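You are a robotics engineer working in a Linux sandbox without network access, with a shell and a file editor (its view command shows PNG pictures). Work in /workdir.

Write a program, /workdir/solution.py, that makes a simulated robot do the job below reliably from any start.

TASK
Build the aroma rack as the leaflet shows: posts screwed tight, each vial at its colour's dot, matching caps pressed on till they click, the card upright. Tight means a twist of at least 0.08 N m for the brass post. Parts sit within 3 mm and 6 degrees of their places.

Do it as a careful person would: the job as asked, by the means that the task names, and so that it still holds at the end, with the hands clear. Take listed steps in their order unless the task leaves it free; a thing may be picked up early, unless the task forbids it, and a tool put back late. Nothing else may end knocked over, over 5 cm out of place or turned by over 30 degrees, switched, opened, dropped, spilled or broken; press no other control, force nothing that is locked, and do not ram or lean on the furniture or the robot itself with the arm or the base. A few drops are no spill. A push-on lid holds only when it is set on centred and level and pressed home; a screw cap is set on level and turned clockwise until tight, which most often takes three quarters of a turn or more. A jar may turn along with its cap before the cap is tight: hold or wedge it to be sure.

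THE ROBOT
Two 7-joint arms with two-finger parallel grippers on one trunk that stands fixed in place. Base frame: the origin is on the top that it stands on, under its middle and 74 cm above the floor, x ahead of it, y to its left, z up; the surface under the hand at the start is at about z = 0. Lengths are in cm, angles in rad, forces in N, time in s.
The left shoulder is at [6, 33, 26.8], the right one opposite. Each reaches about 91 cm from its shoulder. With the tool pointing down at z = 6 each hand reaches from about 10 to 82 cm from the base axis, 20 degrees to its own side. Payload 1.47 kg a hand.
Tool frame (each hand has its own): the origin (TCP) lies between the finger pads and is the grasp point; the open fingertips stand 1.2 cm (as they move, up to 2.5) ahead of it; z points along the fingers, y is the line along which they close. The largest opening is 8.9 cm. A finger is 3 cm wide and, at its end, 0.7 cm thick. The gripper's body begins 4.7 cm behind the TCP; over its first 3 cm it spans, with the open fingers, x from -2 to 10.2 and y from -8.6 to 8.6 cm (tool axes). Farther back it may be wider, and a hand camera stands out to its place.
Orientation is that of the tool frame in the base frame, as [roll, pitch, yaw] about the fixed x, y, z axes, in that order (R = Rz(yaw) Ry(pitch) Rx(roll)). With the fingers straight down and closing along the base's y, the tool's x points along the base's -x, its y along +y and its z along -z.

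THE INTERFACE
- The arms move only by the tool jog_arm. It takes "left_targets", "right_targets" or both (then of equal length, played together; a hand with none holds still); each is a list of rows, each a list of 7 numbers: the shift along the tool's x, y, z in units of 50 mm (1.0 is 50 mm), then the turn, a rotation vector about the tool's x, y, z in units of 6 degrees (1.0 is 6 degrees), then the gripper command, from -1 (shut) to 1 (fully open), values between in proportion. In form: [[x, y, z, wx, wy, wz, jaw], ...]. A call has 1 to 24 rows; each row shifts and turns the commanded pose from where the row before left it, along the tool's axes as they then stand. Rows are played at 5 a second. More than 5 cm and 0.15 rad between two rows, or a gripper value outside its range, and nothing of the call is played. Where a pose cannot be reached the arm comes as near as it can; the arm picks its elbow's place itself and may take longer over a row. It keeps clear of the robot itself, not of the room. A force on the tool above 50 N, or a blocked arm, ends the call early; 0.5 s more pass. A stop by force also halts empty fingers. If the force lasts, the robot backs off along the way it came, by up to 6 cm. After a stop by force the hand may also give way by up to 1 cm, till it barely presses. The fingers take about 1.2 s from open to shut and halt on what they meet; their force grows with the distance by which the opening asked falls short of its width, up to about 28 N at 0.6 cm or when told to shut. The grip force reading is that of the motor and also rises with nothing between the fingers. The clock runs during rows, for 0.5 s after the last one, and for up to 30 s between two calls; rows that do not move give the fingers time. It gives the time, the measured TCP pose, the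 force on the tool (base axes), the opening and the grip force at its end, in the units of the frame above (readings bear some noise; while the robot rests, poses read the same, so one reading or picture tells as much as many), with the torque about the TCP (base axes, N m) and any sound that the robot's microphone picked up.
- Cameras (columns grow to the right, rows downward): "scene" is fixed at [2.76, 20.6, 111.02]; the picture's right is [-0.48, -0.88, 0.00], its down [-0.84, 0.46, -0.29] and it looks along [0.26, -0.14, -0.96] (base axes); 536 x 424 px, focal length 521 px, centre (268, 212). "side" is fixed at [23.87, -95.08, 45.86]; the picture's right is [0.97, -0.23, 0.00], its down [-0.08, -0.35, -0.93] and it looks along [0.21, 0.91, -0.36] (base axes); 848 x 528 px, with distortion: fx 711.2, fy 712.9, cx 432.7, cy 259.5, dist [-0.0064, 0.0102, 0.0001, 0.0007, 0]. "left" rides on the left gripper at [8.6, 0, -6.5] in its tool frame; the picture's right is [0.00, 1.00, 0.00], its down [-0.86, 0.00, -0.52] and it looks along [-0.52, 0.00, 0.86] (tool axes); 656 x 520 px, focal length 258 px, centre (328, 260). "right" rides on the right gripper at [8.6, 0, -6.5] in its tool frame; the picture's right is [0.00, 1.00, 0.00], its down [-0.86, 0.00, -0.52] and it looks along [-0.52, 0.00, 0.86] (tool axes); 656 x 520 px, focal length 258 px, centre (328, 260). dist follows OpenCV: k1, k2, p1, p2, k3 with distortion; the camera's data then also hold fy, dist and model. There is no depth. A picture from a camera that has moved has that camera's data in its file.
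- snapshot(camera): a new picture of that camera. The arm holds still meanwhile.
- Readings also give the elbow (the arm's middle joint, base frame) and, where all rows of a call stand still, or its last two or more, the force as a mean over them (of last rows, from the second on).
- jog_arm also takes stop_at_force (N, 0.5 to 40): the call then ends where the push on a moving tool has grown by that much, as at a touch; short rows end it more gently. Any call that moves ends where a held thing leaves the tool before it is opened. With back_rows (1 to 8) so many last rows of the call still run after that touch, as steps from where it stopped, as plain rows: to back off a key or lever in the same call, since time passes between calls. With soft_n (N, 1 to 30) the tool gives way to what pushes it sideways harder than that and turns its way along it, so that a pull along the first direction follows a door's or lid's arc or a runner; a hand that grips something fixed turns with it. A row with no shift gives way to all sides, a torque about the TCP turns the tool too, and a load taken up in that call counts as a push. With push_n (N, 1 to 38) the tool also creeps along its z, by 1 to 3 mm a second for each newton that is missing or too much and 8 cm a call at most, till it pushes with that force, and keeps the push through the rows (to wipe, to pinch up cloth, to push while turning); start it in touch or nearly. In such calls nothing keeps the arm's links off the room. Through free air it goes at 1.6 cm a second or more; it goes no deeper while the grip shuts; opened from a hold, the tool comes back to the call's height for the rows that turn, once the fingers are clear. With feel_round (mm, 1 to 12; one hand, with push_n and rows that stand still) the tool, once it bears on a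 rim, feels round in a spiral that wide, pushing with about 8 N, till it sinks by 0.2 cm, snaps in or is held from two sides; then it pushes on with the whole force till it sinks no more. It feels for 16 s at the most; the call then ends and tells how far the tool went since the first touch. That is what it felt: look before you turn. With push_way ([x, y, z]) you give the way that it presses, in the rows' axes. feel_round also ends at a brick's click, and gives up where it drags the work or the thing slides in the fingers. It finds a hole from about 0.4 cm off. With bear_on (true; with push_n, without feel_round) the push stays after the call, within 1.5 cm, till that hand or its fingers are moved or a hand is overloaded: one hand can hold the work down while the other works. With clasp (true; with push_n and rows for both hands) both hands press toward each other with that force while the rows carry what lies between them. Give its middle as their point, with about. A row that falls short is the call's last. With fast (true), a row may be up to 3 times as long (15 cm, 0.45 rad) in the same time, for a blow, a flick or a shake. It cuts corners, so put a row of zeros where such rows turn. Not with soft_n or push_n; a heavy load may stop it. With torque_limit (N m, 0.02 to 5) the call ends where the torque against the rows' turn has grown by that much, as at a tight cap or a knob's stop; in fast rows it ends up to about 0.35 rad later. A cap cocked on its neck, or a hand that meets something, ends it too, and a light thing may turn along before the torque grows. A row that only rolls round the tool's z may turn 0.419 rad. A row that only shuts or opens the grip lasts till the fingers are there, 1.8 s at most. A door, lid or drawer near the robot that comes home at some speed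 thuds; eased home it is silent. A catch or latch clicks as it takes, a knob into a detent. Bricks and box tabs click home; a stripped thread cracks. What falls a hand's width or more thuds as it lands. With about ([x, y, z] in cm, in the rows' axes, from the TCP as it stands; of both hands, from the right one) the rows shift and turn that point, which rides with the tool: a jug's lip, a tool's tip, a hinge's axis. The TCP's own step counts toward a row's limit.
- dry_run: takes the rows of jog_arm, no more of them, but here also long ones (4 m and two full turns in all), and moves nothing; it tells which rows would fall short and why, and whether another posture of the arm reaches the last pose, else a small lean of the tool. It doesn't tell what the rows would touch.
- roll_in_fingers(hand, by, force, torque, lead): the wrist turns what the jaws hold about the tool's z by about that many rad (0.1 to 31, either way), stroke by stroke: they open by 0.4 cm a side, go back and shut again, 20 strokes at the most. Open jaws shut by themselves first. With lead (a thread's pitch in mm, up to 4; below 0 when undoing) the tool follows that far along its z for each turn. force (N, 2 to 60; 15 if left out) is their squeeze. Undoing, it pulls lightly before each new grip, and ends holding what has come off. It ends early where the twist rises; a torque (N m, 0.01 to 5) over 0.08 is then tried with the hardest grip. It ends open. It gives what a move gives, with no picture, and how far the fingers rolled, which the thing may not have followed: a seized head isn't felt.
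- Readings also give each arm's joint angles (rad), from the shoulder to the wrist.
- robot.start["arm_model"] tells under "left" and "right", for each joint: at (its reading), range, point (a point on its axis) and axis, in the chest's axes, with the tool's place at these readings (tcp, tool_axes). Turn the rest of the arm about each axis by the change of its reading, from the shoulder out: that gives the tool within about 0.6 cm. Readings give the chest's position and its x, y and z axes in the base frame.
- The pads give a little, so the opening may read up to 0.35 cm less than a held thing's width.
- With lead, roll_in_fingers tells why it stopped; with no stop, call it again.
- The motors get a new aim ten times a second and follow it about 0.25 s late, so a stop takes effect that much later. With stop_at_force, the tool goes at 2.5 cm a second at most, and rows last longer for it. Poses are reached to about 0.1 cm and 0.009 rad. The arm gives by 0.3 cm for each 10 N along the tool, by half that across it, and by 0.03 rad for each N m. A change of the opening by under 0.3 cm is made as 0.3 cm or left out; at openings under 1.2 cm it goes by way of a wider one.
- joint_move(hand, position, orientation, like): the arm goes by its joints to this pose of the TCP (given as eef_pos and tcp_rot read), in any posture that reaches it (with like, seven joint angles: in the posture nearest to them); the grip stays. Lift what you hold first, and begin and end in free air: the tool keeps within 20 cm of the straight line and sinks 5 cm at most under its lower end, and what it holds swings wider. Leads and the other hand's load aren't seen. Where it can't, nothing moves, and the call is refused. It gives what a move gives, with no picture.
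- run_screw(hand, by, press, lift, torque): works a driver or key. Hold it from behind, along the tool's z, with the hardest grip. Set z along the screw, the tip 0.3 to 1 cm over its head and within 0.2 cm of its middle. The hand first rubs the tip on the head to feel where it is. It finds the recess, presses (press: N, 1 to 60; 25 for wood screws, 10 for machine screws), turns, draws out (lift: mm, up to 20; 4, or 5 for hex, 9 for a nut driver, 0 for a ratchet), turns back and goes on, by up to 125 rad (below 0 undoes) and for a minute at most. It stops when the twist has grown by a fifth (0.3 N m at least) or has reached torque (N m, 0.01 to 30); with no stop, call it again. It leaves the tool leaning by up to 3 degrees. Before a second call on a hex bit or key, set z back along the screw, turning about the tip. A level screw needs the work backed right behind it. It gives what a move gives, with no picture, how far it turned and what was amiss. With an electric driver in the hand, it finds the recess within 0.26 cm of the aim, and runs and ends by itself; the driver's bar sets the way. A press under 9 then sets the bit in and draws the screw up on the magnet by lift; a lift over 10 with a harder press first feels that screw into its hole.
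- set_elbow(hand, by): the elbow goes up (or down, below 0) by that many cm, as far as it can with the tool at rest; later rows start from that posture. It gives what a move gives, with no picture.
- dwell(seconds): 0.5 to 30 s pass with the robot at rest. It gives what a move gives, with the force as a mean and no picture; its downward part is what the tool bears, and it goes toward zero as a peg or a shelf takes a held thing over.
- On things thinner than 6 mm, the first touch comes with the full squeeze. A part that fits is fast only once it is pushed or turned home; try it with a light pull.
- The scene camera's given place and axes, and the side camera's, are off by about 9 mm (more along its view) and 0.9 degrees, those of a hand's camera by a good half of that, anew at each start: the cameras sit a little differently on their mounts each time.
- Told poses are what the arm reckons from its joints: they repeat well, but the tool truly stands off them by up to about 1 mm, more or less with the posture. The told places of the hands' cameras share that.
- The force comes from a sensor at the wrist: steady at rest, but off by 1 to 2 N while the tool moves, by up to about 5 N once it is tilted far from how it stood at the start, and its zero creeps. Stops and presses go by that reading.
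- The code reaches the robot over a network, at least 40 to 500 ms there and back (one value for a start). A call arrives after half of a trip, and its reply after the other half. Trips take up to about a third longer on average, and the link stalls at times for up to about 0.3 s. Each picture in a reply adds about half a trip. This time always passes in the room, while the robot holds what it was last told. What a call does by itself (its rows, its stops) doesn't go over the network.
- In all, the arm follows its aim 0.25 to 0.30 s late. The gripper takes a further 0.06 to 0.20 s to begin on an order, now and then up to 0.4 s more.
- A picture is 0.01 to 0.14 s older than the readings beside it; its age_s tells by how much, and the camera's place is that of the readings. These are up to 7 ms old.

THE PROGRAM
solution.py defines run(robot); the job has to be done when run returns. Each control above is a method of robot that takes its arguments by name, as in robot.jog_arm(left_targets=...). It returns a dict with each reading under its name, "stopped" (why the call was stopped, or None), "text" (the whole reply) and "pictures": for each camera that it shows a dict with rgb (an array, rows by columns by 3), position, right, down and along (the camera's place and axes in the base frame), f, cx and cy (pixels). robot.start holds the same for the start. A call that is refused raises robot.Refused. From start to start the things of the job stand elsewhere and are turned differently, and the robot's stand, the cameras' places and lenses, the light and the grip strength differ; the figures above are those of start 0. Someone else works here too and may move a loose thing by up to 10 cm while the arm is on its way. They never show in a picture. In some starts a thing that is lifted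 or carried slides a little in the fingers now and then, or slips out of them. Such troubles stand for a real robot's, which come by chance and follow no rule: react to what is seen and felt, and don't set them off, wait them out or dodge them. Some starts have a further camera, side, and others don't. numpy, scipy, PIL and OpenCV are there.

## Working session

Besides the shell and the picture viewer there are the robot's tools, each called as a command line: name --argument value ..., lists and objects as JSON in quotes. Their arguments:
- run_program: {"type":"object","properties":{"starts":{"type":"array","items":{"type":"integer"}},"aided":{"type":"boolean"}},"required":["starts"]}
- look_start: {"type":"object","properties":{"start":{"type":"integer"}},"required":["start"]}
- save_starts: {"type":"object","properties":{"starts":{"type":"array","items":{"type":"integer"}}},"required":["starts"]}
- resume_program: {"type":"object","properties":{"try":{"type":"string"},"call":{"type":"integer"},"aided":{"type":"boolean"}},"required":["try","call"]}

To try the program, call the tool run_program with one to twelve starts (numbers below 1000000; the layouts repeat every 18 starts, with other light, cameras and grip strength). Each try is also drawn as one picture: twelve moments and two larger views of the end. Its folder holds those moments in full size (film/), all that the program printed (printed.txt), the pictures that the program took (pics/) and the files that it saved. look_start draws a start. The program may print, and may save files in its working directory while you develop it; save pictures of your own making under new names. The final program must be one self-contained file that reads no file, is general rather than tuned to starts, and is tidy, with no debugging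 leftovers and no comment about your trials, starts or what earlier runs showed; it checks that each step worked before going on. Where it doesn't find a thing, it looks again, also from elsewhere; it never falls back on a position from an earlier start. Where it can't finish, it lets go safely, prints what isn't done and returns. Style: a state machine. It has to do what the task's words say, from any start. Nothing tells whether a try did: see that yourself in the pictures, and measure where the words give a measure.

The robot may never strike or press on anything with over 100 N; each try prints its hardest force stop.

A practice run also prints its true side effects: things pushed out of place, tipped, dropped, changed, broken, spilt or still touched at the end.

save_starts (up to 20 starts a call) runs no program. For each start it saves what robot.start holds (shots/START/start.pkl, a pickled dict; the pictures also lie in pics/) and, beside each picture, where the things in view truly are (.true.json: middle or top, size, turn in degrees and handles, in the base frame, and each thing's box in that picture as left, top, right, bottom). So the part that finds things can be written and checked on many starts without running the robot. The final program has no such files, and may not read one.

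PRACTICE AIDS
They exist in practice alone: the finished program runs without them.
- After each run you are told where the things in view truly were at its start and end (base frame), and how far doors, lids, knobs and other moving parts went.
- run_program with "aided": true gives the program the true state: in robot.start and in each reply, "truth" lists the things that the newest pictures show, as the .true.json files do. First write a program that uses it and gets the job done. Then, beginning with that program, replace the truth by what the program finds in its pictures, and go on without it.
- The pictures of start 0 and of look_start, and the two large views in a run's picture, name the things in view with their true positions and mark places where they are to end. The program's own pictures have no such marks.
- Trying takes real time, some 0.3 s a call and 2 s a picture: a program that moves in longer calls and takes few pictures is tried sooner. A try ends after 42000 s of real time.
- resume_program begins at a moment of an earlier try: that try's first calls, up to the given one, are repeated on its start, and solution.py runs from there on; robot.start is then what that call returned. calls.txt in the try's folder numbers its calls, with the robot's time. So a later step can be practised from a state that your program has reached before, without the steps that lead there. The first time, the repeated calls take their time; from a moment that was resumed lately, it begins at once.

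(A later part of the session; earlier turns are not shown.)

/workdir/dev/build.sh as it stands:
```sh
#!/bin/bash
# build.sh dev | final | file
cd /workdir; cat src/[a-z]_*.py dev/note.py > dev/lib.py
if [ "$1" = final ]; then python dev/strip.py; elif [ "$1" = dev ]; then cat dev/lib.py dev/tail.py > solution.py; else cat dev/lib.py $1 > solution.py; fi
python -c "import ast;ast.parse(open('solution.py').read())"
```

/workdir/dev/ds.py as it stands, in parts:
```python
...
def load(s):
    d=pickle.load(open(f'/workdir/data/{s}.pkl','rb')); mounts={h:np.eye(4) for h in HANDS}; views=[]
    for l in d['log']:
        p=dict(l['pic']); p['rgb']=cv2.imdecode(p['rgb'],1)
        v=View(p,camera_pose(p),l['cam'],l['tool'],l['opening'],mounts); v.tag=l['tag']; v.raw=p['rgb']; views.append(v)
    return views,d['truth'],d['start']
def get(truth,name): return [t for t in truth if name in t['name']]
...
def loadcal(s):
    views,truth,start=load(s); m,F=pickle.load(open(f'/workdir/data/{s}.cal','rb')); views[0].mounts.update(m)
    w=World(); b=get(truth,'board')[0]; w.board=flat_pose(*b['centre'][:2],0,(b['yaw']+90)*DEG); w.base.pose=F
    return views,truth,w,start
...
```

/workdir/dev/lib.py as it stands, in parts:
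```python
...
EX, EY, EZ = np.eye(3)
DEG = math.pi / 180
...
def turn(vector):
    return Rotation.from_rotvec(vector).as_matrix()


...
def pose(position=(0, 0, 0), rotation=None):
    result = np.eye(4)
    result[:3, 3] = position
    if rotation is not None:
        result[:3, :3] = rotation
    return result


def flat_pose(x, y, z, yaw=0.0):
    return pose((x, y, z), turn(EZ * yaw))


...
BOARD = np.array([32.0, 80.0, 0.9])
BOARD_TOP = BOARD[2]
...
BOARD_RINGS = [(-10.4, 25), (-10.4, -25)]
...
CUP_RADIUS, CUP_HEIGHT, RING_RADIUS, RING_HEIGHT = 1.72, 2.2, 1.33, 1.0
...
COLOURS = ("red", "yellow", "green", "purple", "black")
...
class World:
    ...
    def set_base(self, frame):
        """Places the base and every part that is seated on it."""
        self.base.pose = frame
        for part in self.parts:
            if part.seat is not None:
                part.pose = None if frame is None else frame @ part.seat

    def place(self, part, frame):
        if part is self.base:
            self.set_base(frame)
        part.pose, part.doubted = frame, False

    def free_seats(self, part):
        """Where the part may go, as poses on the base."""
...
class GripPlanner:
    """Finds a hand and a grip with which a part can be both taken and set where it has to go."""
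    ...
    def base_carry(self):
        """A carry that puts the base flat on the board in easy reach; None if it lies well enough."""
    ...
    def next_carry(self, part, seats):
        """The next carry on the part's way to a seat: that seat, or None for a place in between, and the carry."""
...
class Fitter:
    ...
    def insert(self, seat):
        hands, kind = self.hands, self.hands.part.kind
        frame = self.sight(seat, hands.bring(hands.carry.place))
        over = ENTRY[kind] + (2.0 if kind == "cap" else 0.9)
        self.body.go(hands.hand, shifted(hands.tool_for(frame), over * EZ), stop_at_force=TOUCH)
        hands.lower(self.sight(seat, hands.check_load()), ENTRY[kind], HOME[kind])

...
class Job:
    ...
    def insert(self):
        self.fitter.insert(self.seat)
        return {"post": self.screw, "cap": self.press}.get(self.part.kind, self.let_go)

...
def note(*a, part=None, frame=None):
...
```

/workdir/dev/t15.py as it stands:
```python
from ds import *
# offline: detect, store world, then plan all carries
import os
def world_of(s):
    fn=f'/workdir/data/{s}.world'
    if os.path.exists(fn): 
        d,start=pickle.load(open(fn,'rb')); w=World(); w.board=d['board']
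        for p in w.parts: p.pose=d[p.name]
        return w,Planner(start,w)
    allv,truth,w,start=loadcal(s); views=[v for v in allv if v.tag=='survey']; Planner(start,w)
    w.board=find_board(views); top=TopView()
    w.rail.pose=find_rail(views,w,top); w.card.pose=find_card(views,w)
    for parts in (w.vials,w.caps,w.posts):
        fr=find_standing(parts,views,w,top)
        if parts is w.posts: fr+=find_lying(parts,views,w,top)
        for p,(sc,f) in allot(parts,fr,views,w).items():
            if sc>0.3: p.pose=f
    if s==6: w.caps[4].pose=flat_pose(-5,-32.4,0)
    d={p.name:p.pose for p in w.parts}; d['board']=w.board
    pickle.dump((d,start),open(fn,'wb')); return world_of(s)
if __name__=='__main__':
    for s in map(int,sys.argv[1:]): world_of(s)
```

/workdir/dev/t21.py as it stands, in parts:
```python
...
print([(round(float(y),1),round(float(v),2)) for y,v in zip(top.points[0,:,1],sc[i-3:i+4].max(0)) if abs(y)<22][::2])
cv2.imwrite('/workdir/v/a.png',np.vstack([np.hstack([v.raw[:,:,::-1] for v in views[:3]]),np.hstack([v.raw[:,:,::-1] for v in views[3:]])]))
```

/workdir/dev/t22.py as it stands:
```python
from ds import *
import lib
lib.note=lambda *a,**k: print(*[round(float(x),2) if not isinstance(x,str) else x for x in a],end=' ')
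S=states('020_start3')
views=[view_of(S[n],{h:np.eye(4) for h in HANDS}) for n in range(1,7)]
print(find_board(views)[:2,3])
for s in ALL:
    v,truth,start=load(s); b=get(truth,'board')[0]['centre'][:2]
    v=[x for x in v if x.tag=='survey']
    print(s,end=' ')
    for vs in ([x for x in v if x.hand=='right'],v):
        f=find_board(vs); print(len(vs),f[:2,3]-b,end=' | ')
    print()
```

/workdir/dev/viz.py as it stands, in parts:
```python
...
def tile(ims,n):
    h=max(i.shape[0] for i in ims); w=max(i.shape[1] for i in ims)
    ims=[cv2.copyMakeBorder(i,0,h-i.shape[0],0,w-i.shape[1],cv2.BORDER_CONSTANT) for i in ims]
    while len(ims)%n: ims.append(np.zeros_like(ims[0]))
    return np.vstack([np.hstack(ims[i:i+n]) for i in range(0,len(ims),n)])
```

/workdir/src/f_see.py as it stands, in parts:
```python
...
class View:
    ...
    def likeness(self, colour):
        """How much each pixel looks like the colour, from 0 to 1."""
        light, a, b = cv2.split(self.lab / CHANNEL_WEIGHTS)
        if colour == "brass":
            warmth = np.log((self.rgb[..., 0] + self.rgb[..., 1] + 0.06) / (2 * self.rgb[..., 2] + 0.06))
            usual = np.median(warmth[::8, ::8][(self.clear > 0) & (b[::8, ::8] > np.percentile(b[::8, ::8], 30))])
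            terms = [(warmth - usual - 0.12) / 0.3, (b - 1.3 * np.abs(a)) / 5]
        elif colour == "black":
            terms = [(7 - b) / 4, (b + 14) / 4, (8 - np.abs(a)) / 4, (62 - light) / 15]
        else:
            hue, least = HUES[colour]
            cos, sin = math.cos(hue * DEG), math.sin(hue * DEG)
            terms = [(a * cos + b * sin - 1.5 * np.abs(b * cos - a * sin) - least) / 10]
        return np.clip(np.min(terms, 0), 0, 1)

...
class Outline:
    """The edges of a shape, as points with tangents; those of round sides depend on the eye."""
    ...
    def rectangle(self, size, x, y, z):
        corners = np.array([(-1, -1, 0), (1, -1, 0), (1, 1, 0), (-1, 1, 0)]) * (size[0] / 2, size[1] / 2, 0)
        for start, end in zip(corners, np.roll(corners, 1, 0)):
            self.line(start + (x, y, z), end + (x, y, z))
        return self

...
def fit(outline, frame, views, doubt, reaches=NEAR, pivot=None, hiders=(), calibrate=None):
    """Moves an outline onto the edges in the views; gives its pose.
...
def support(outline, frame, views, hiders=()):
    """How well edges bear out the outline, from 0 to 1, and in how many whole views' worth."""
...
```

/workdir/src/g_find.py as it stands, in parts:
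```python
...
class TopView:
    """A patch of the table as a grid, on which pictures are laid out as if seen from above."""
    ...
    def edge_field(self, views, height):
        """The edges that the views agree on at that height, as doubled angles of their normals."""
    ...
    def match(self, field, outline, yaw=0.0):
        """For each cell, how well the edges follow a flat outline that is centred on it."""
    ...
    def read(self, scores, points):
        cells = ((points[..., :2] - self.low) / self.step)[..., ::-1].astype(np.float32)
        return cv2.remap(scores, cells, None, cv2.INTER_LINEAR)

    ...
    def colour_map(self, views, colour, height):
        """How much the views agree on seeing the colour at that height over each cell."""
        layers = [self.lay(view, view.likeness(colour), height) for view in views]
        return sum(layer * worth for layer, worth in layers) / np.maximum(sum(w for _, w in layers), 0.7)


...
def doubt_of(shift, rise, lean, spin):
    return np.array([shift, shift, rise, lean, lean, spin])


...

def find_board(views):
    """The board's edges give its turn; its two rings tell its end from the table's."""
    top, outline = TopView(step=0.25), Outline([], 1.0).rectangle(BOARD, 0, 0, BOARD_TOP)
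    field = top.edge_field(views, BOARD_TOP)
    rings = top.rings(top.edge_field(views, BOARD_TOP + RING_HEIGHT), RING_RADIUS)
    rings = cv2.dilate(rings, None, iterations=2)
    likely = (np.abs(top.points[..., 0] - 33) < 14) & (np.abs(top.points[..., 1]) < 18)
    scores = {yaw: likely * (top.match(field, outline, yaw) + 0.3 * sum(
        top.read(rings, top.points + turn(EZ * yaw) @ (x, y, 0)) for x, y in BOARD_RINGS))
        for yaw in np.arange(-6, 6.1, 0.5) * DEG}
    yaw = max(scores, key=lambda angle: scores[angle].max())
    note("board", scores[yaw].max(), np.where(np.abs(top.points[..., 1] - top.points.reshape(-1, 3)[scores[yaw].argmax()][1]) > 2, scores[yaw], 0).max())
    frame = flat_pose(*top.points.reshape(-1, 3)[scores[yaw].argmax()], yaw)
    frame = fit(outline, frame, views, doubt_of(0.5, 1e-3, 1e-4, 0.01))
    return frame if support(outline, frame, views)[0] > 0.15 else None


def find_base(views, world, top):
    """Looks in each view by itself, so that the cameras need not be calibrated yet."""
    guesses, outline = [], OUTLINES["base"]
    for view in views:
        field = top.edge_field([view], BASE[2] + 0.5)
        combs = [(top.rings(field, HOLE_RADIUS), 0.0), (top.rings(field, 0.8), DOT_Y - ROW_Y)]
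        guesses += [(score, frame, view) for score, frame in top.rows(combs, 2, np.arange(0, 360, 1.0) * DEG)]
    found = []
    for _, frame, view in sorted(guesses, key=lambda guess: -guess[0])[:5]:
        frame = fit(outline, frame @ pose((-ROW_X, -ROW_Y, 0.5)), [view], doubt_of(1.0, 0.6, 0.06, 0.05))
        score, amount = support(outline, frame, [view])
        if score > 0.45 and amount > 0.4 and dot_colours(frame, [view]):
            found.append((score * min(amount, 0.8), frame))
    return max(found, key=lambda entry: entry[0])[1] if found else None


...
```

```bash
cd /workdir; python - <<'EOF'
p='src/g_find.py'; s=open(p).read()
old=s[s.index('def find_board(views):'):s.index('def find_base(')]
new='''def find_board(views):
    """The board's edges give its turn; its rings and its even tint tell its end from the table's."""
    top, outline = TopView(step=0.25), Outline([], 1.0).rectangle(BOARD, 0, 0, BOARD_TOP)
    field = top.edge_field(views, BOARD_TOP)
    rings = top.rings(top.edge_field(views, BOARD_TOP + RING_HEIGHT), RING_RADIUS)
    rings = cv2.dilate(rings, None, iterations=2)
    tint = cv2.medianBlur(np.uint8(np.clip(200 * top.colour_map(views, "warm", BOARD_TOP), 0, 255)), 55) / 200
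    uneven = np.abs(top.read(tint, top.points + (5, -32, 0)) - top.read(tint, top.points + (5, -8, 0)))
    likely = (np.abs(top.points[..., 0] - 33) < 14) & (np.abs(top.points[..., 1]) < 18)
    scores = {yaw: likely * (top.match(field, outline, yaw) - uneven + 0.3 * sum(
        top.read(rings, top.points + turn(EZ * yaw) @ (x, y, 0)) for x, y in BOARD_RINGS))
        for yaw in np.arange(-6, 6.1, 0.5) * DEG}
    yaw = max(scores, key=lambda angle: scores[angle].max())
    note("board", scores[yaw].max(), np.where(np.abs(top.points[..., 1] - top.points.reshape(-1, 3)[scores[yaw].argmax()][1]) > 2, scores[yaw], 0).max())
    frame = flat_pose(*top.points.reshape(-1, 3)[scores[yaw].argmax()], yaw)
    frame = fit(outline, frame, views, doubt_of(0.5, 1e-3, 1e-4, 0.01))
    return frame if support(outline, frame, views)[0] > 0.15 else None


'''
open(p,'w').write(s.replace(old,new))
p='src/f_see.py'; s=open(p).read()
s=s.replace('''        if colour == "brass":
            warmth = np.log((self.rgb[..., 0] + self.rgb[..., 1] + 0.06) / (2 * self.rgb[..., 2] + 0.06))
''','''        warmth = np.log((self.rgb[..., 0] + self.rgb[..., 1] + 0.06) / (2 * self.rgb[..., 2] + 0.06))
        if colour == "warm":
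            terms = [warmth + 0.3]
        elif colour == "brass":
''')
open(p,'w').write(s)
EOF
dev/build.sh dev; cd dev; python t22.py
```

```text
board 0.85 0.56 [30.39  2.11]
0 board 0.54 0.46 6 [-0.2  -0.19] | board 0.63 0.44 12 [ 0.27 -0.14] | 
1 board 0.78 0.42 6 [-0.12 -0.18] | board 1.0 0.46 12 [-0.09 -0.28] | 
2 board 0.69 0.46 6 [-0.52 -0.01] | board 0.84 0.41 12 [-0.12  0.02] | 
3 board 0.86 0.56 6 [-0.31 -0.03] | board 0.87 0.42 12 [ 0.31 -0.18] | 
4 board 0.9 0.44 6 [-0.3  -0.21] | board 0.83 0.36 12 [0.19 0.26] | 
5 board 0.81 0.47 6 [-0.05 -0.02] | board 0.74 0.43 11 [0.65 0.66] | 
6 board 0.62 0.42 6 [-0.47 -0.51] | board 0.65 0.36 12 [-0.18 -0.28] | 
7 board 0.9 0.48 6 [0.2  0.26] | board 0.94 0.38 12 [0.34 0.36] | 
8 board 0.62 0.34 6 [0.07 0.75] | board 0.71 0.36 12 [0.11 0.73] | 
9 board 0.84 0.56 6 [-0.26  0.44] | board 1.06 0.58 12 [-0.05 -0.24] | 
10 board 0.76 0.54 6 [-0.31  0.2 ] | board 0.8 0.37 12 [ 0.05 -0.19] | 
11 board 0.87 0.56 6 [0.44 0.  ] | board 0.86 0.59 12 [0.52 0.09] | 
12 board 0.79 0.43 6 [0.05 0.41] | board 0.95 0.48 12 [0.18 0.04] | 
13 board 0.64 0.45 6 [0.27 0.09] | board 0.78 0.5 12 [0.18 0.03] | 
14 board 0.85 0.57 6 [-0.36 -0.17] | board 0.97 0.54 12 [-0.24 -0.12] | 
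15 board 0.58 0.42 6 [-0.53  0.19] | board 0.85 0.43 12 [-0.19  0.2 ] | 
16 board 0.58 0.49 6 [-0.27 -0.72] | board 0.88 0.5 12 [-0.49  0.13] | 
17 board 0.79 0.55 6 [0.28 0.18] | board 0.85 0.54 12 [-0.07  0.36] | 
108 board 0.49 0.45 6 [ 0.54 -0.32] | board 0.72 0.43 12 [ 0.14 -0.04] | 
115 board 0.89 0.46 6 [-0.02 -0.04] | board 0.9 0.4 11 [-0.08  0.04] | 
```

```bash
cd /workdir; cat > dev/t23.py <<'EOF'
from ds import *
ims=[]
for s in (0,108,16,3):
    v,truth,start=load(s); b=get(truth,'board')[0]['centre'][:2]
    v=[x for x in v if x.tag=='survey' and x.hand=='right']
    top=TopView(step=0.25)
    t=np.uint8(np.clip(400 * (top.colour_map(v, "warm", BOARD_TOP)-0.2), 0, 255))
    f=top.edge_field(v,BOARD_TOP); e=np.uint8(np.clip(300*np.linalg.norm(f,axis=-1),0,255))
    r=top.rings(top.edge_field(v, BOARD_TOP + RING_HEIGHT), RING_RADIUS)
    ims.append(np.hstack([t,e,np.uint8(np.clip(400*r,0,255))])[:280])
cv2.imwrite('/workdir/v/a.png',np.vstack(ims))
EOF
cd dev; python t23.py
```

```text
(no output)
```

View /workdir/v/a.png

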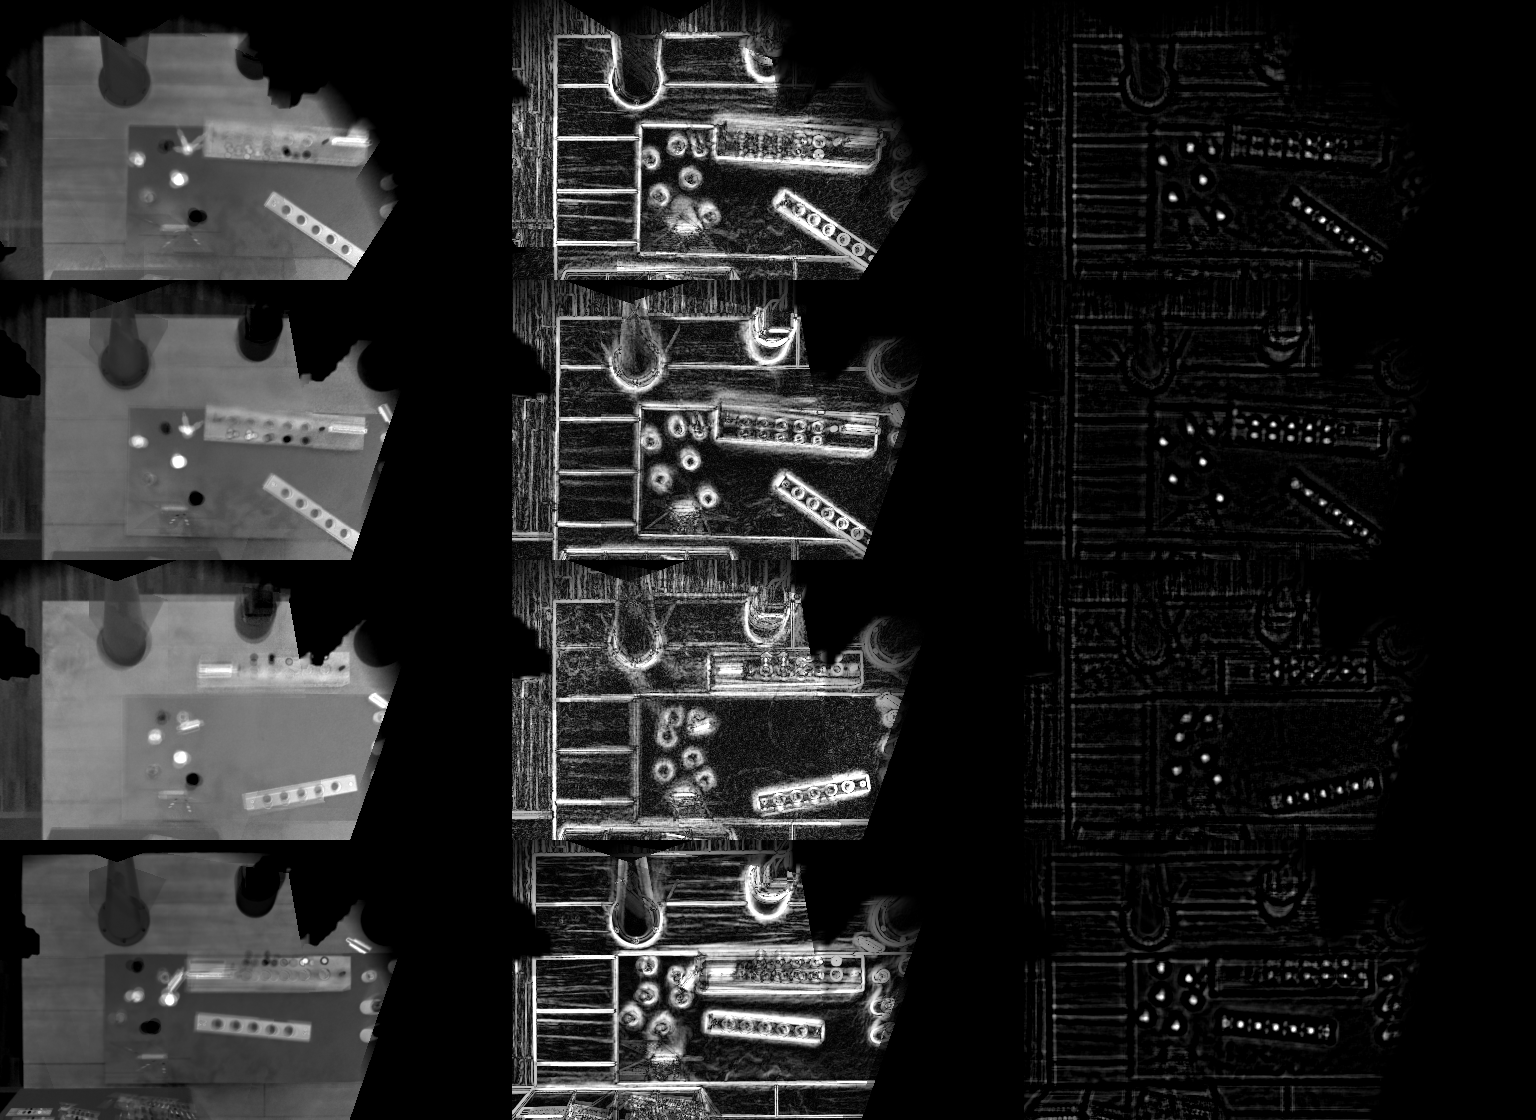

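```bash
cd /workdir; python - <<'EOF'
p='src/g_find.py'; s=open(p).read()
old=s[s.index('def find_board(views):'):s.index('def find_base(')]
new='''def find_board(views):
    """Matches the board's edges; beyond its end lies warmer wood, unlike beyond the table's."""
    top, outline = TopView(step=0.25), Outline([], 1.0).rectangle(BOARD, 0, 0, BOARD_TOP)
    field, warmth = top.edge_field(views, BOARD_TOP), cv2.blur(top.colour_map(views, "warm", BOARD_TOP), (9, 90))
    beyond, within = (top.read(warmth, top.points - (BOARD[1] / 2 + step) * EY) for step in (2.5, -2.5))
    likely = (np.abs(top.points[..., 0] - 33) < 14) & (np.abs(top.points[..., 1]) < 20)
    scores = {yaw: likely * (top.match(field, outline, yaw) + np.minimum(beyond - within, 0.08))
              for yaw in np.arange(-6, 6.1, 0.5) * DEG}
    yaw = max(scores, key=lambda angle: scores[angle].max())
    note("board", scores[yaw].max(), np.where(np.abs(top.points[..., 1] - top.points.reshape(-1, 3)[scores[yaw].argmax()][1]) > 3, scores[yaw], 0).max())
    frame = flat_pose(*top.points.reshape(-1, 3)[scores[yaw].argmax()], yaw)
    frame = fit(outline, frame, views, doubt_of(0.5, 1e-3, 1e-4, 0.01))
    return frame if support(outline, frame, views)[0] > 0.15 else None


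'''
open(p,'w').write(s.replace(old,new))
EOF
dev/build.sh dev; cd dev; python t22.py
```

```text
board 0.54 0.42 [30.39  2.11]
0 board 0.41 0.36 6 [-0.2  -0.19] | board 0.47 0.34 12 [ 0.27 -0.14] | 
1 board 0.48 0.32 6 [-0.12 -0.18] | board 0.64 0.38 12 [-0.09 -0.28] | 
2 board 0.45 0.33 6 [-0.53  0.03] | board 0.53 0.36 12 [-0.12  0.02] | 
3 board 0.54 0.43 6 [-0.31 -0.03] | board 0.55 0.4 12 [ 0.31 -0.18] | 
4 board 0.46 0.43 6 [-0.3  -0.21] | board 0.46 0.38 12 [0.19 0.26] | 
5 board 0.5 0.44 6 [-0.05 -0.02] | board 0.47 0.38 11 [0.27 0.64] | 
6 board 0.44 0.37 6 [-0.47 -0.51] | board 0.48 0.34 12 [-0.18 -0.33] | 
7 board 0.52 0.38 6 [0.16 0.25] | board 0.59 0.44 12 [0.34 0.36] | 
8 board 0.38 0.33 6 [ 0.05 -0.01] | board 0.47 0.33 12 [ 0.11 -0.01] | 
9 board 0.5 0.41 6 [-0.26  0.44] | board 0.64 0.43 12 [-0.05 -0.24] | 
10 board 0.5 0.42 6 [-0.3  -0.06] | board 0.53 0.34 12 [ 0.05 -0.19] | 
11 board 0.5 0.42 6 [0.44 0.  ] | board 0.61 0.42 12 [0.52 0.09] | 
12 board 0.47 0.34 6 [0.05 0.41] | board 0.62 0.4 12 [0.18 0.04] | 
13 board 0.41 0.34 6 [ 0.28 -0.69] | board 0.56 0.38 12 [0.18 0.03] | 
14 board 0.56 0.41 6 [-0.36 -0.17] | board 0.6 0.39 12 [-0.24 -0.12] | 
15 board 0.39 0.36 6 [-0.54  0.19] | board 0.55 0.36 12 [-0.19  0.2 ] | 
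16 board 0.45 0.42 6 [-0.27 -0.72] | board 0.63 0.43 12 [-0.49  0.13] | 
17 board 0.44 0.36 6 [0.23 0.19] | board 0.52 0.38 12 [-0.07  0.36] | 
108 board 0.37 0.31 6 [ 0.54 -0.32] | board 0.49 0.36 12 [ 0.14 -0.04] | 
115 board 0.57 0.42 6 [-0.02 -0.04] | board 0.6 0.42 11 [-0.08  0.04] | 
```

```bash
cd /workdir; sed -i 's/+ np.minimum(beyond - within, 0.08))/+ 3 * np.minimum(beyond - within, 0.08))/' src/g_find.py; dev/build.sh dev; cd dev; python t22.py
```

```text
board 0.63 0.54 [30.39  2.11]
0 board 0.42 0.38 6 [-0.21 -0.19] | board 0.48 0.42 12 [ 0.27 -0.14] | 
1 board 0.57 0.35 6 [-0.12 -0.18] | board 0.74 0.4 12 [-0.09 -0.28] | 
2 board 0.55 0.49 6 [-0.53  0.03] | board 0.63 0.5 12 [-0.12  0.02] | 
3 board 0.64 0.54 6 [-0.31 -0.03] | board 0.64 0.5 12 [ 0.31 -0.18] | 
4 board 0.5 0.43 6 [-0.34 -0.4 ] | board 0.48 0.39 12 [ 0.19 -0.39] | 
5 board 0.55 0.53 6 [-0.05 -0.02] | board 0.52 0.48 11 [ 0.7  16.36] | 
6 board 0.43 0.43 6 [-0.92 23.44] | board 0.47 0.41 12 [-0.18 -0.33] | 
7 board 0.62 0.5 6 [0.16 0.25] | board 0.68 0.56 12 [0.34 0.36] | 
8 board 0.46 0.45 6 [ 0.05 -0.01] | board 0.55 0.48 12 [ 0.11 -0.01] | 
9 board 0.59 0.51 6 [-0.27 -0.26] | board 0.73 0.59 12 [-0.05 -0.24] | 
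10 board 0.61 0.49 6 [-0.3  -0.06] | board 0.64 0.44 12 [ 0.05 -0.19] | 
11 board 0.6 0.5 6 [0.44 0.  ] | board 0.7 0.55 12 [0.52 0.09] | 
12 board 0.56 0.43 6 [ 0.04 -0.16] | board 0.71 0.48 12 [0.18 0.04] | 
13 board 0.5 0.47 6 [-0.64 -0.68] | board 0.64 0.54 12 [0.18 0.03] | 
14 board 0.65 0.51 6 [-0.36 -0.17] | board 0.68 0.48 12 [-0.24 -0.12] | 
15 board 0.49 0.38 6 [-0.54  0.19] | board 0.65 0.44 12 [-0.19  0.2 ] | 
16 board 0.53 0.45 6 [-0.27 -0.72] | board 0.71 0.47 12 [-0.49  0.13] | 
17 board 0.47 0.46 6 [ 0.4 14.5] | board 0.54 0.5 12 [-0.07  0.36] | 
108 board 0.4 0.36 6 [0.65 4.99] | board 0.49 0.47 12 [ 0.14 -0.04] | 
115 board 0.68 0.52 6 [-0.02 -0.04] | board 0.71 0.54 11 [-0.08  0.04] | 
```

```bash
cd /workdir; python - <<'EOF'
p='src/g_find.py'; s=open(p).read()
old=s[s.index('def find_board(views):'):s.index('    yaw = max(scores, key=lambda angle')]
new='''def find_board(views):
    """Matches the board's edges and rings; beyond its end lies warmer wood, unlike beyond the table's."""
    top, outline = TopView(step=0.25), Outline([], 1.0).rectangle(BOARD, 0, 0, BOARD_TOP)
    field, warmth = top.edge_field(views, BOARD_TOP), cv2.blur(top.colour_map(views, "warm", BOARD_TOP), (9, 90))
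    rings = cv2.dilate(top.rings(top.edge_field(views, BOARD_TOP + RING_HEIGHT), RING_RADIUS), None, iterations=2)
    beyond, within = (top.read(warmth, top.points - (BOARD[1] / 2 + step) * EY) for step in (2.5, -2.5))
    likely = (np.abs(top.points[..., 0] - 33) < 14) & (np.abs(top.points[..., 1]) < 20)
    scores = {}
    for yaw in np.arange(-6, 6.1, 0.5) * DEG:
        ringed = sum(top.read(rings, top.points + turn(EZ * yaw) @ (x, y, 0)) for x, y in BOARD_RINGS)
        scores[yaw] = likely * (top.match(field, outline, yaw) + 0.2 * ringed + np.minimum(beyond - within, 0.04))
'''
open(p,'w').write(s.replace(old,new))
EOF
dev/build.sh dev; cd dev; python t22.py
```

```text
board 0.77 0.55 [30.39  2.11]
0 board 0.5 0.47 6 [-0.2  -0.19] | board 0.59 0.43 12 [ 0.27 -0.14] | 
1 board 0.71 0.4 6 [-0.12 -0.18] | board 0.92 0.43 12 [-0.09 -0.28] | 
2 board 0.63 0.44 6 [-0.52 -0.01] | board 0.76 0.41 12 [-0.12  0.02] | 
3 board 0.78 0.55 6 [-0.31 -0.03] | board 0.79 0.44 12 [ 0.31 -0.18] | 
4 board 0.77 0.46 6 [-0.3  -0.21] | board 0.73 0.4 12 [0.19 0.26] | 
5 board 0.74 0.51 6 [-0.05 -0.02] | board 0.69 0.47 11 [0.65 0.66] | 
6 board 0.56 0.39 6 [-0.47 -0.51] | board 0.61 0.37 12 [-0.18 -0.33] | 
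7 board 0.8 0.43 6 [0.16 0.25] | board 0.85 0.43 12 [0.34 0.36] | 
8 board 0.56 0.34 6 [0.07 0.75] | board 0.67 0.38 12 [ 0.11 -0.01] | 
9 board 0.76 0.52 6 [-0.26  0.44] | board 0.94 0.56 12 [-0.05 -0.24] | 
10 board 0.7 0.51 6 [-0.3  -0.06] | board 0.73 0.38 12 [ 0.05 -0.19] | 
11 board 0.78 0.54 6 [0.44 0.  ] | board 0.81 0.52 12 [0.52 0.09] | 
12 board 0.71 0.42 6 [0.05 0.41] | board 0.87 0.43 12 [0.18 0.04] | 
13 board 0.58 0.42 6 [0.27 0.09] | board 0.73 0.47 12 [0.18 0.03] | 
14 board 0.78 0.53 6 [-0.36 -0.17] | board 0.88 0.49 12 [-0.24 -0.12] | 
15 board 0.55 0.42 6 [-0.54  0.19] | board 0.8 0.44 12 [-0.19  0.2 ] | 
16 board 0.57 0.46 6 [-0.27 -0.72] | board 0.84 0.5 12 [-0.49  0.13] | 
17 board 0.69 0.49 6 [0.28 0.18] | board 0.76 0.41 12 [-0.07  0.36] | 
108 board 0.46 0.42 6 [ 0.54 -0.32] | board 0.67 0.42 12 [ 0.14 -0.04] | 
115 board 0.82 0.46 6 [-0.02 -0.04] | board 0.83 0.43 11 [-0.08  0.04] | 
```

```bash
cd /workdir; cat dev/t16.py; echo ------; cat dev/t17.py | head -40; cat dev/viz.py | head -40
```

```text
from t15 import *
GR={'base':with_openings('base',flat_grips('base',0.4,(1,3,-1,5),(0,15,-15,30,-30)),((0.8,0),)),
 'rail':with_openings('rail',flat_grips('rail',0.16,(0,2.2,-2.2,4.4,-4.4),(0,))),
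 'card':with_openings('card',flat_grips('card',6.6,(0,),(0,15,-15,30,-30))),
 'post':with_openings('post',end_grips('post',1.7,(0,))),
 'vial':with_openings('vial',end_grips('vial',6.8,(0,15,-15,30,-30,45,-45))),
 'cap':with_openings('cap',end_grips('cap',0.25,(0,12,-12,24,-24,36,-36)))}
SIDE=with_openings('post',side_grips('post',(2.8,3.6,2.0),(65,-65,50,-50,78,-78)))
ANY=with_openings('post',end_grips('post',1.7,(0,15,-15,30,-30,45,-45)))
def show(c):
    if c is None: return 'NONE'
    T=c.pick.tool; U=c.place.tool
    return f"{c.hand[0]} c{c.cost:.1f}(g{c.grip.cost:.1f} p{c.pick.cost:.1f} q{c.place.cost:.1f})"
for s in (map(int,sys.argv[1:])):
    w,pl=world_of(s); gp=GripPlanner(pl); t0=time.time(); out=[]
    b=gp.beds(); c=gp.carry(w.base,b,GR['base']); out.append('base %s %s->%s '%(show(c),w.base.pose[:2,3],b[0][1][:2,3] if b else None))
    if c: w.set_base(c.place.frame)
    def seat(p,frame):
        c=gp.carry(p,[(0,w.base.pose@frame)],GR[p.kind]); out.append(p.name+' '+show(c)); p.seat=frame; p.pose=w.base.pose@frame
    for p,x in zip(w.posts,(-PIN_HOLE_X,PIN_HOLE_X)):
        if is_lying(p.pose):
            c=gp.carry(p,gp.stands(p,p.pose[:3,3]),SIDE); out.append('\n   stand '+show(c))
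            if c: p.pose=flat_pose(*c.place.frame[:3,3]); out.append('%s'%p.pose[:2,3])
        seat(p,flat_pose(ROW_X+x,ROW_Y,BASE[2]))
    seat(w.rail,flat_pose(ROW_X,ROW_Y,BASE[2]+POST_SHOULDER)); out.append('\n  ')
    for p,x in zip(w.vials,HOLES): seat(p,flat_pose(ROW_X+x,ROW_Y,BASE[2]-POCKET_DEPTH))
    out.append('\n  ')
    for p,x in zip(w.caps,HOLES): seat(p,flat_pose(ROW_X+x,ROW_Y,BASE[2]-POCKET_DEPTH+8.5))
    seat(w.card,flat_pose(SLOT_X,ROW_Y,BASE[2]))
    print(s,' '.join(out),round(time.time()-t0),'s',flush=True)
------
from t15 import *
def pin_contrast(frame, views, hiders):
    found = []
    for view in views:
        axis = apply(frame, np.outer(np.linspace(POST_SHOULDER + 0.3, PIN_TOP + 0.1, 6), EZ))
        across = unit(np.cross(frame[:3, 2], view.frame[:3, 3] - axis[0]))
        points = axis[:, None] + np.array([-0.6, -0.25, 0, 0.25, 0.6])[:, None] * across
        shown = view.shows(points.reshape(-1, 3), [*hiders, SHAPES["post"][0].moved(frame)]).reshape(-1, 5).all(1)
        lab = view.read(view.lab, view.project(points))[shown]
        found += list(np.linalg.norm(lab[:, 1:4, None] - lab[:, None, ::4], axis=-1).min(2).mean(1))
    return np.sum(found) / (len(found) + 2)
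for s in map(int,sys.argv[1:]):
    w,pl=world_of(s); allv,truth,_,start=loadcal(s); views=[v for v in allv if v.tag=='survey']
    for p in w.posts:
        if not is_lying(p.pose): continue
        hid=w.things([p]); near=nearest_views(allv,middle_of(p),5,hid); O=OUTLINES['post']; out=[]
        for vs in [near[:4]]+[[v] for v in near]:
            f=fit_lying(O,p.pose,middle_of(p),vs,NEAR,hid,0.05,0.04); g=f@pose(EZ*POST_SHOULDER,turn(EY*math.pi))
            out.append('%.1f/%.1f'%(pin_contrast(f,vs,hid),pin_contrast(g,vs,hid)))
        print(s,'  '.join(out),flush=True)
import numpy as np, cv2
def proj(pic,P):
    P=np.asarray(P,float)-pic['position']
    x,y,z=P@pic['right'],P@pic['down'],P@pic['along']
    return np.stack([pic['cx']+pic['f']*x/z,pic['cy']+pic.get('fy',pic['f'])*y/z],-1)
def ortho(pic,o,ex,ey,xr,yr,res=0.02,grid=1,pr=None):
    xs=np.arange(xr[0],xr[1],res); ys=np.arange(yr[0],yr[1],res)
    P=np.array(o,float)+xs[None,:,None]*np.array(ex,float)+ys[:,None,None]*np.array(ey,float)
    uv=(pr(P) if pr else proj(pic,P)-0.5).astype(np.float32)
    rgb=pic['rgb'] if isinstance(pic,dict) else pic
    im=cv2.remap(np.ascontiguousarray(rgb[:,:,::-1]),uv[...,0],uv[...,1],cv2.INTER_CUBIC)
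    if grid:
        ov=im.copy()
        for x in np.arange(np.ceil(xr[0]/grid)*grid,xr[1],grid):
            c=int(round((x-xr[0])/res)); cv2.line(ov,(c,0),(c,im.shape[0]),(0,255,255),1); cv2.putText(im,f'{x:g}',(c+1,12),0,0.4,(0,0,255));cv2.putText(ov,f'{x:g}',(c+1,12),0,0.4,(0,0,255))
        for y in np.arange(np.ceil(yr[0]/grid)*grid,yr[1],grid):
            c=int(round((y-yr[0])/res)); cv2.line(ov,(0,c),(im.shape[1],c),(0,255,255),1); cv2.putText(im,f'{y:g}',(1,c-1),0,0.4,(0,0,255));cv2.putText(ov,f'{y:g}',(1,c-1),0,0.4,(0,0,255))
        im=cv2.addWeighted(im,0.65,ov,0.35,0)
    return im
def tile(ims,n):
    h=max(i.shape[0] for i in ims); w=max(i.shape[1] for i in ims)
    ims=[cv2.copyMakeBorder(i,0,h-i.shape[0],0,w-i.shape[1],cv2.BORDER_CONSTANT) for i in ims]
    while len(ims)%n: ims.append(np.zeros_like(ims[0]))
    return np.vstack([np.hstack(ims[i:i+n]) for i in range(0,len(ims),n)])
```

```bash
cd /workdir; cat > dev/t24.py <<'EOF'
from t15 import *
def show(c):
    return f"{c.hand[0]}{c.cost:.1f}"
def plan_all(s):
    w,pl=world_of(s); gp=GripPlanner(pl); w.dots=list(COLOURS); t0=time.time(); out=[]
    try:
        c=gp.base_carry()
        out.append('base '+(show(c) if c else '-'))
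        if c: w.set_base(c.place.frame)
    except Trouble as t: out.append(str(t).upper())
    for p in w.parts[1:]:
        o=p.name.replace(' ','')[:1]+p.kind[0]+':'
        for k in range(4):
            try: seat,c=gp.next_carry(p,w.free_seats(p))
            except Trouble as t: o+='NONE'; seat=w.free_seats(p)[0]; break
            o+=show(c)+('' if seat is not None else '>')
            if seat is not None: break
            p.pose=c.place.frame
        p.seat=seat; p.pose=w.base.pose@seat; out.append(o)
    print(s,' '.join(out),round(time.time()-t0),'s',flush=True)
if __name__=='__main__':
    for s in map(int,sys.argv[1:]): plan_all(s)
EOF
cd dev; export OMP_NUM_THREADS=1 OPENBLAS_NUM_THREADS=1; (python t24.py 0 1 2 3 4 5 6 7 8 > /tmp/a.txt 2>&1 &  python t24.py 9 10 11 12 13 14 15 16 17 > /tmp/b.txt 2>&1; wait); cat /tmp/a.txt /tmp/b.txt
```

```text
0 base l0.6 pp:r0.5>l0.7>r0.0 pp:l0.2 rr:l0.0 rv:l0.1 yv:l0.2 gv:l0.0 pv:l0.7 bv:l0.0 rc:l0.2 yc:l0.2 gc:r0.2 pc:l0.3 bc:l0.2 cc:l0.4 3 s
1 base r3.6 pp:r0.7>l0.4>r0.0 pp:r1.6>l0.6>l0.0 rr:r0.0 rv:r0.0 yv:r0.1 gv:r0.0 pv:r0.9 bv:r0.0 rc:l0.2 yc:l0.2 gc:l0.2 pc:l0.3 bc:l1.0 cc:r0.3 5 s
2 base - pp:l0.6>l0.4>r0.0 pp:l2.0>r0.0 rr:l0.1 rv:r0.0 yv:l0.7 gv:l0.0 pv:r0.8 bv:l0.0 rc:l0.4 yc:l0.2 gc:l1.1 pc:r0.2 bc:l0.2 cc:r0.1 3 s
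3 base r2.2 pp:l1.7>r0.0 pp:r1.5>r0.0 rr:l0.0 rv:r0.0 yv:l0.7 gv:l0.0 pv:r0.8 bv:l0.0 rc:l0.4 yc:l0.2 gc:l0.2 pc:l0.2 bc:l0.5 cc:r0.0 5 s
4 base r2.8 pp:l1.6>l0.8>r0.0 pp:r0.6>l0.1 rr:l0.0 rv:r0.0 yv:r0.0 gv:l0.0 pv:r0.0 bv:l0.0 rc:r0.7 yc:l0.2 gc:r0.3 pc:r0.2 bc:l0.2 cc:r0.2 6 s
5 base - pp:r3.3>r0.0 pp:r2.1>l0.1 rr:r0.0 rv:r0.0 yv:r0.0 gv:r0.0 pv:r0.1 bv:r0.1 rc:r1.0 yc:l0.3 gc:r0.3 pc:r0.3 bc:l0.8>r0.3 cc:r0.6 6 s
6 base l4.9 pp:l1.5>l0.0 pp:r0.2 rr:l0.1 rv:r0.0 yv:r0.0 gv:r0.0 pv:r0.5 bv:r0.0 rc:r1.0 yc:l0.2 gc:r0.2 pc:l0.3 bc:NONE cc:r0.5 3 s
7 base l1.9 pp:r1.3>l0.5>l0.0 pp:l3.5>l0.0 rr:l0.0 rv:r0.0 yv:r0.0 gv:r0.0 pv:r0.0 bv:r0.0 rc:r0.4 yc:r0.2 gc:r0.2 pc:r0.3 bc:r1.9>r0.2 cc:r0.4 8 s
8 base r2.9 pp:r2.6>r0.2>l0.0 pp:r1.7>l0.5>r0.1 rr:r0.1 rv:r0.0 yv:l0.7 gv:l0.0 pv:r0.8 bv:l0.0 rc:l0.2 yc:l0.2 gc:l0.2 pc:r0.2 bc:l0.8 cc:l0.9 5 s
9 base r0.9 pp:l0.2>r0.0 pp:r1.3>r1.7>r0.0 rr:l0.3 rv:r0.0 yv:l0.7 gv:l0.0 pv:r0.8 bv:l0.0 rc:l0.2 yc:l0.2 gc:l0.2 pc:r0.2 bc:l0.6 cc:r0.0 4 s
10 base l1.1 pp:l2.2>r0.0 pp:r1.9>l2.4>l0.0 rr:r0.0 rv:r0.0 yv:l0.7 gv:l0.0 pv:r0.7 bv:l0.1 rc:l0.3 yc:l0.2 gc:r0.3 pc:l0.2 bc:l0.5 cc:r0.0 5 s
11 base r2.2 pp:l0.6>l0.0 pp:r1.2>r0.0 rr:r0.9 rv:l0.0 yv:r0.0 gv:l0.0 pv:r0.0 bv:l0.0 rc:l0.2 yc:l0.2 gc:r0.3 pc:r0.2 bc:l0.2 cc:r0.0 4 s
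12 base - pp:r2.9>r0.0 pp:r2.9>l0.1 rr:NONE rv:r0.0 yv:r0.0 gv:r0.0 pv:r0.3 bv:l0.0 rc:r1.1 yc:l0.3 gc:r0.3 pc:r0.3 bc:l0.9>r0.2 cc:r0.7 4 s
13 base r4.6 pp:r0.6>l0.0 pp:r3.5>r2.2>l0.0 rr:r0.1 rv:r0.0 yv:r0.0 gv:l0.0 pv:r0.0 bv:l0.0 rc:l0.2 yc:l0.2 gc:r0.2 pc:r0.2 bc:r1.2 cc:r0.6 5 s
14 base - pp:l1.7>l0.3>r0.0 pp:r1.4>l0.4>r0.0 rr:r0.0 rv:r0.0 yv:r0.2 gv:r0.0 pv:r1.1 bv:r0.0 rc:l0.4 yc:l0.2 gc:r0.3 pc:r0.3 bc:l0.5 cc:r0.2 4 s
15 base r0.6 pp:r0.2>r0.0 pp:r0.2>r0.0 rr:r0.0 rv:l0.0 yv:l0.2 gv:l0.0 pv:l0.7 bv:l0.0 rc:l0.2 yc:r0.2 gc:l0.2 pc:l0.2 bc:l0.2 cc:r0.4 2 s
16 base r2.9 pp:r1.2>r1.1>r0.0 pp:l1.7>r0.5>r0.0 rr:r0.0 rv:l0.1 yv:l0.2 gv:l0.0 pv:l0.7 bv:l0.0 rc:l0.3 yc:l0.2 gc:l0.2 pc:r0.3 bc:l0.2 cc:r0.0 4 s
17 base l1.3 pp:r1.6>l0.5>r0.0 pp:l1.5>r0.0 rr:r0.0 rv:r0.0 yv:l0.7 gv:r0.0 pv:r0.8 bv:l0.1 rc:l0.2 yc:l0.2 gc:l0.2 pc:l0.2 bc:l0.7 cc:r0.1 3 s
```

```bash
cd /workdir; ls shots/6/pics shots/12/pics; python - <<'EOF'
import sys; sys.path.insert(0,'dev')
from t15 import *
ims=[]
for s in (6,12):
    allv,truth,w,start=loadcal(s)
    for t in truth:
        if 'black' in t['name'] or 'rail' in t['name'] or 'base' in t['name']: print(s,t)
    ims+= [cv2.resize(cv2.imread(f'/workdir/shots/{s}/pics/000_scene.png'),(656,520))]
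    vs=[v for v in allv if v.tag=='survey']
    ims+=[vs[0].raw[:,:,::-1],vs[3].raw[:,:,::-1]]
cv2.imwrite('/workdir/v/a.png',tile(ims,3))
EOF
```

```text
shots/12/pics:
000_left.json
000_left.png
000_left.true.json
000_right.json
000_right.png
000_right.true.json
000_scene.json
000_scene.png
000_scene.true.json
000_side.json
000_side.png
000_side.true.json

shots/6/pics:
000_left.json
000_left.png
000_left.true.json
000_right.json
000_right.png
000_right.true.json
000_scene.json
000_scene.png
000_scene.true.json
000_side.json
000_side.png
000_side.true.json
6 {'name': 'aroma rack base', 'centre': [12.0, -1.0, 2.4], 'size': [38.0, 7.8, 3.4], 'yaw': -92.0, 'tilt': 8, 'foot_top_z': [0.0, 4.8]}
6 {'name': 'holed rail', 'centre': [45.8, -5.1, 1.3], 'size': [28.0, 4.0, 0.9], 'yaw': -160.0, 'tilt': 4, 'foot_top_z': [0.0, 2.7]}
6 {'name': 'black vial cap', 'centre': [-5.0, -32.4, 0.9], 'size': [2.7, 2.7, 1.8], 'yaw': -50.0, 'tilt': 0, 'foot_top_z': [0.0, 1.9]}
12 {'name': 'aroma rack base', 'centre': [19.5, -6.9, 2.6], 'size': [38.0, 7.8, 3.4], 'yaw': -90.0, 'tilt': 0, 'foot_top_z': [0.9, 4.3]}
12 {'name': 'holed rail', 'centre': [38.2, -13.7, 1.4], 'size': [28.0, 4.0, 0.9], 'yaw': 110.0, 'tilt': 0, 'foot_top_z': [0.9, 1.8]}
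12 {'name': 'black vial cap', 'centre': [17.4, -38.9, 1.8], 'size': [2.7, 2.7, 1.8], 'yaw': -90.0, 'tilt': 0, 'foot_top_z': [0.9, 2.8]}
```

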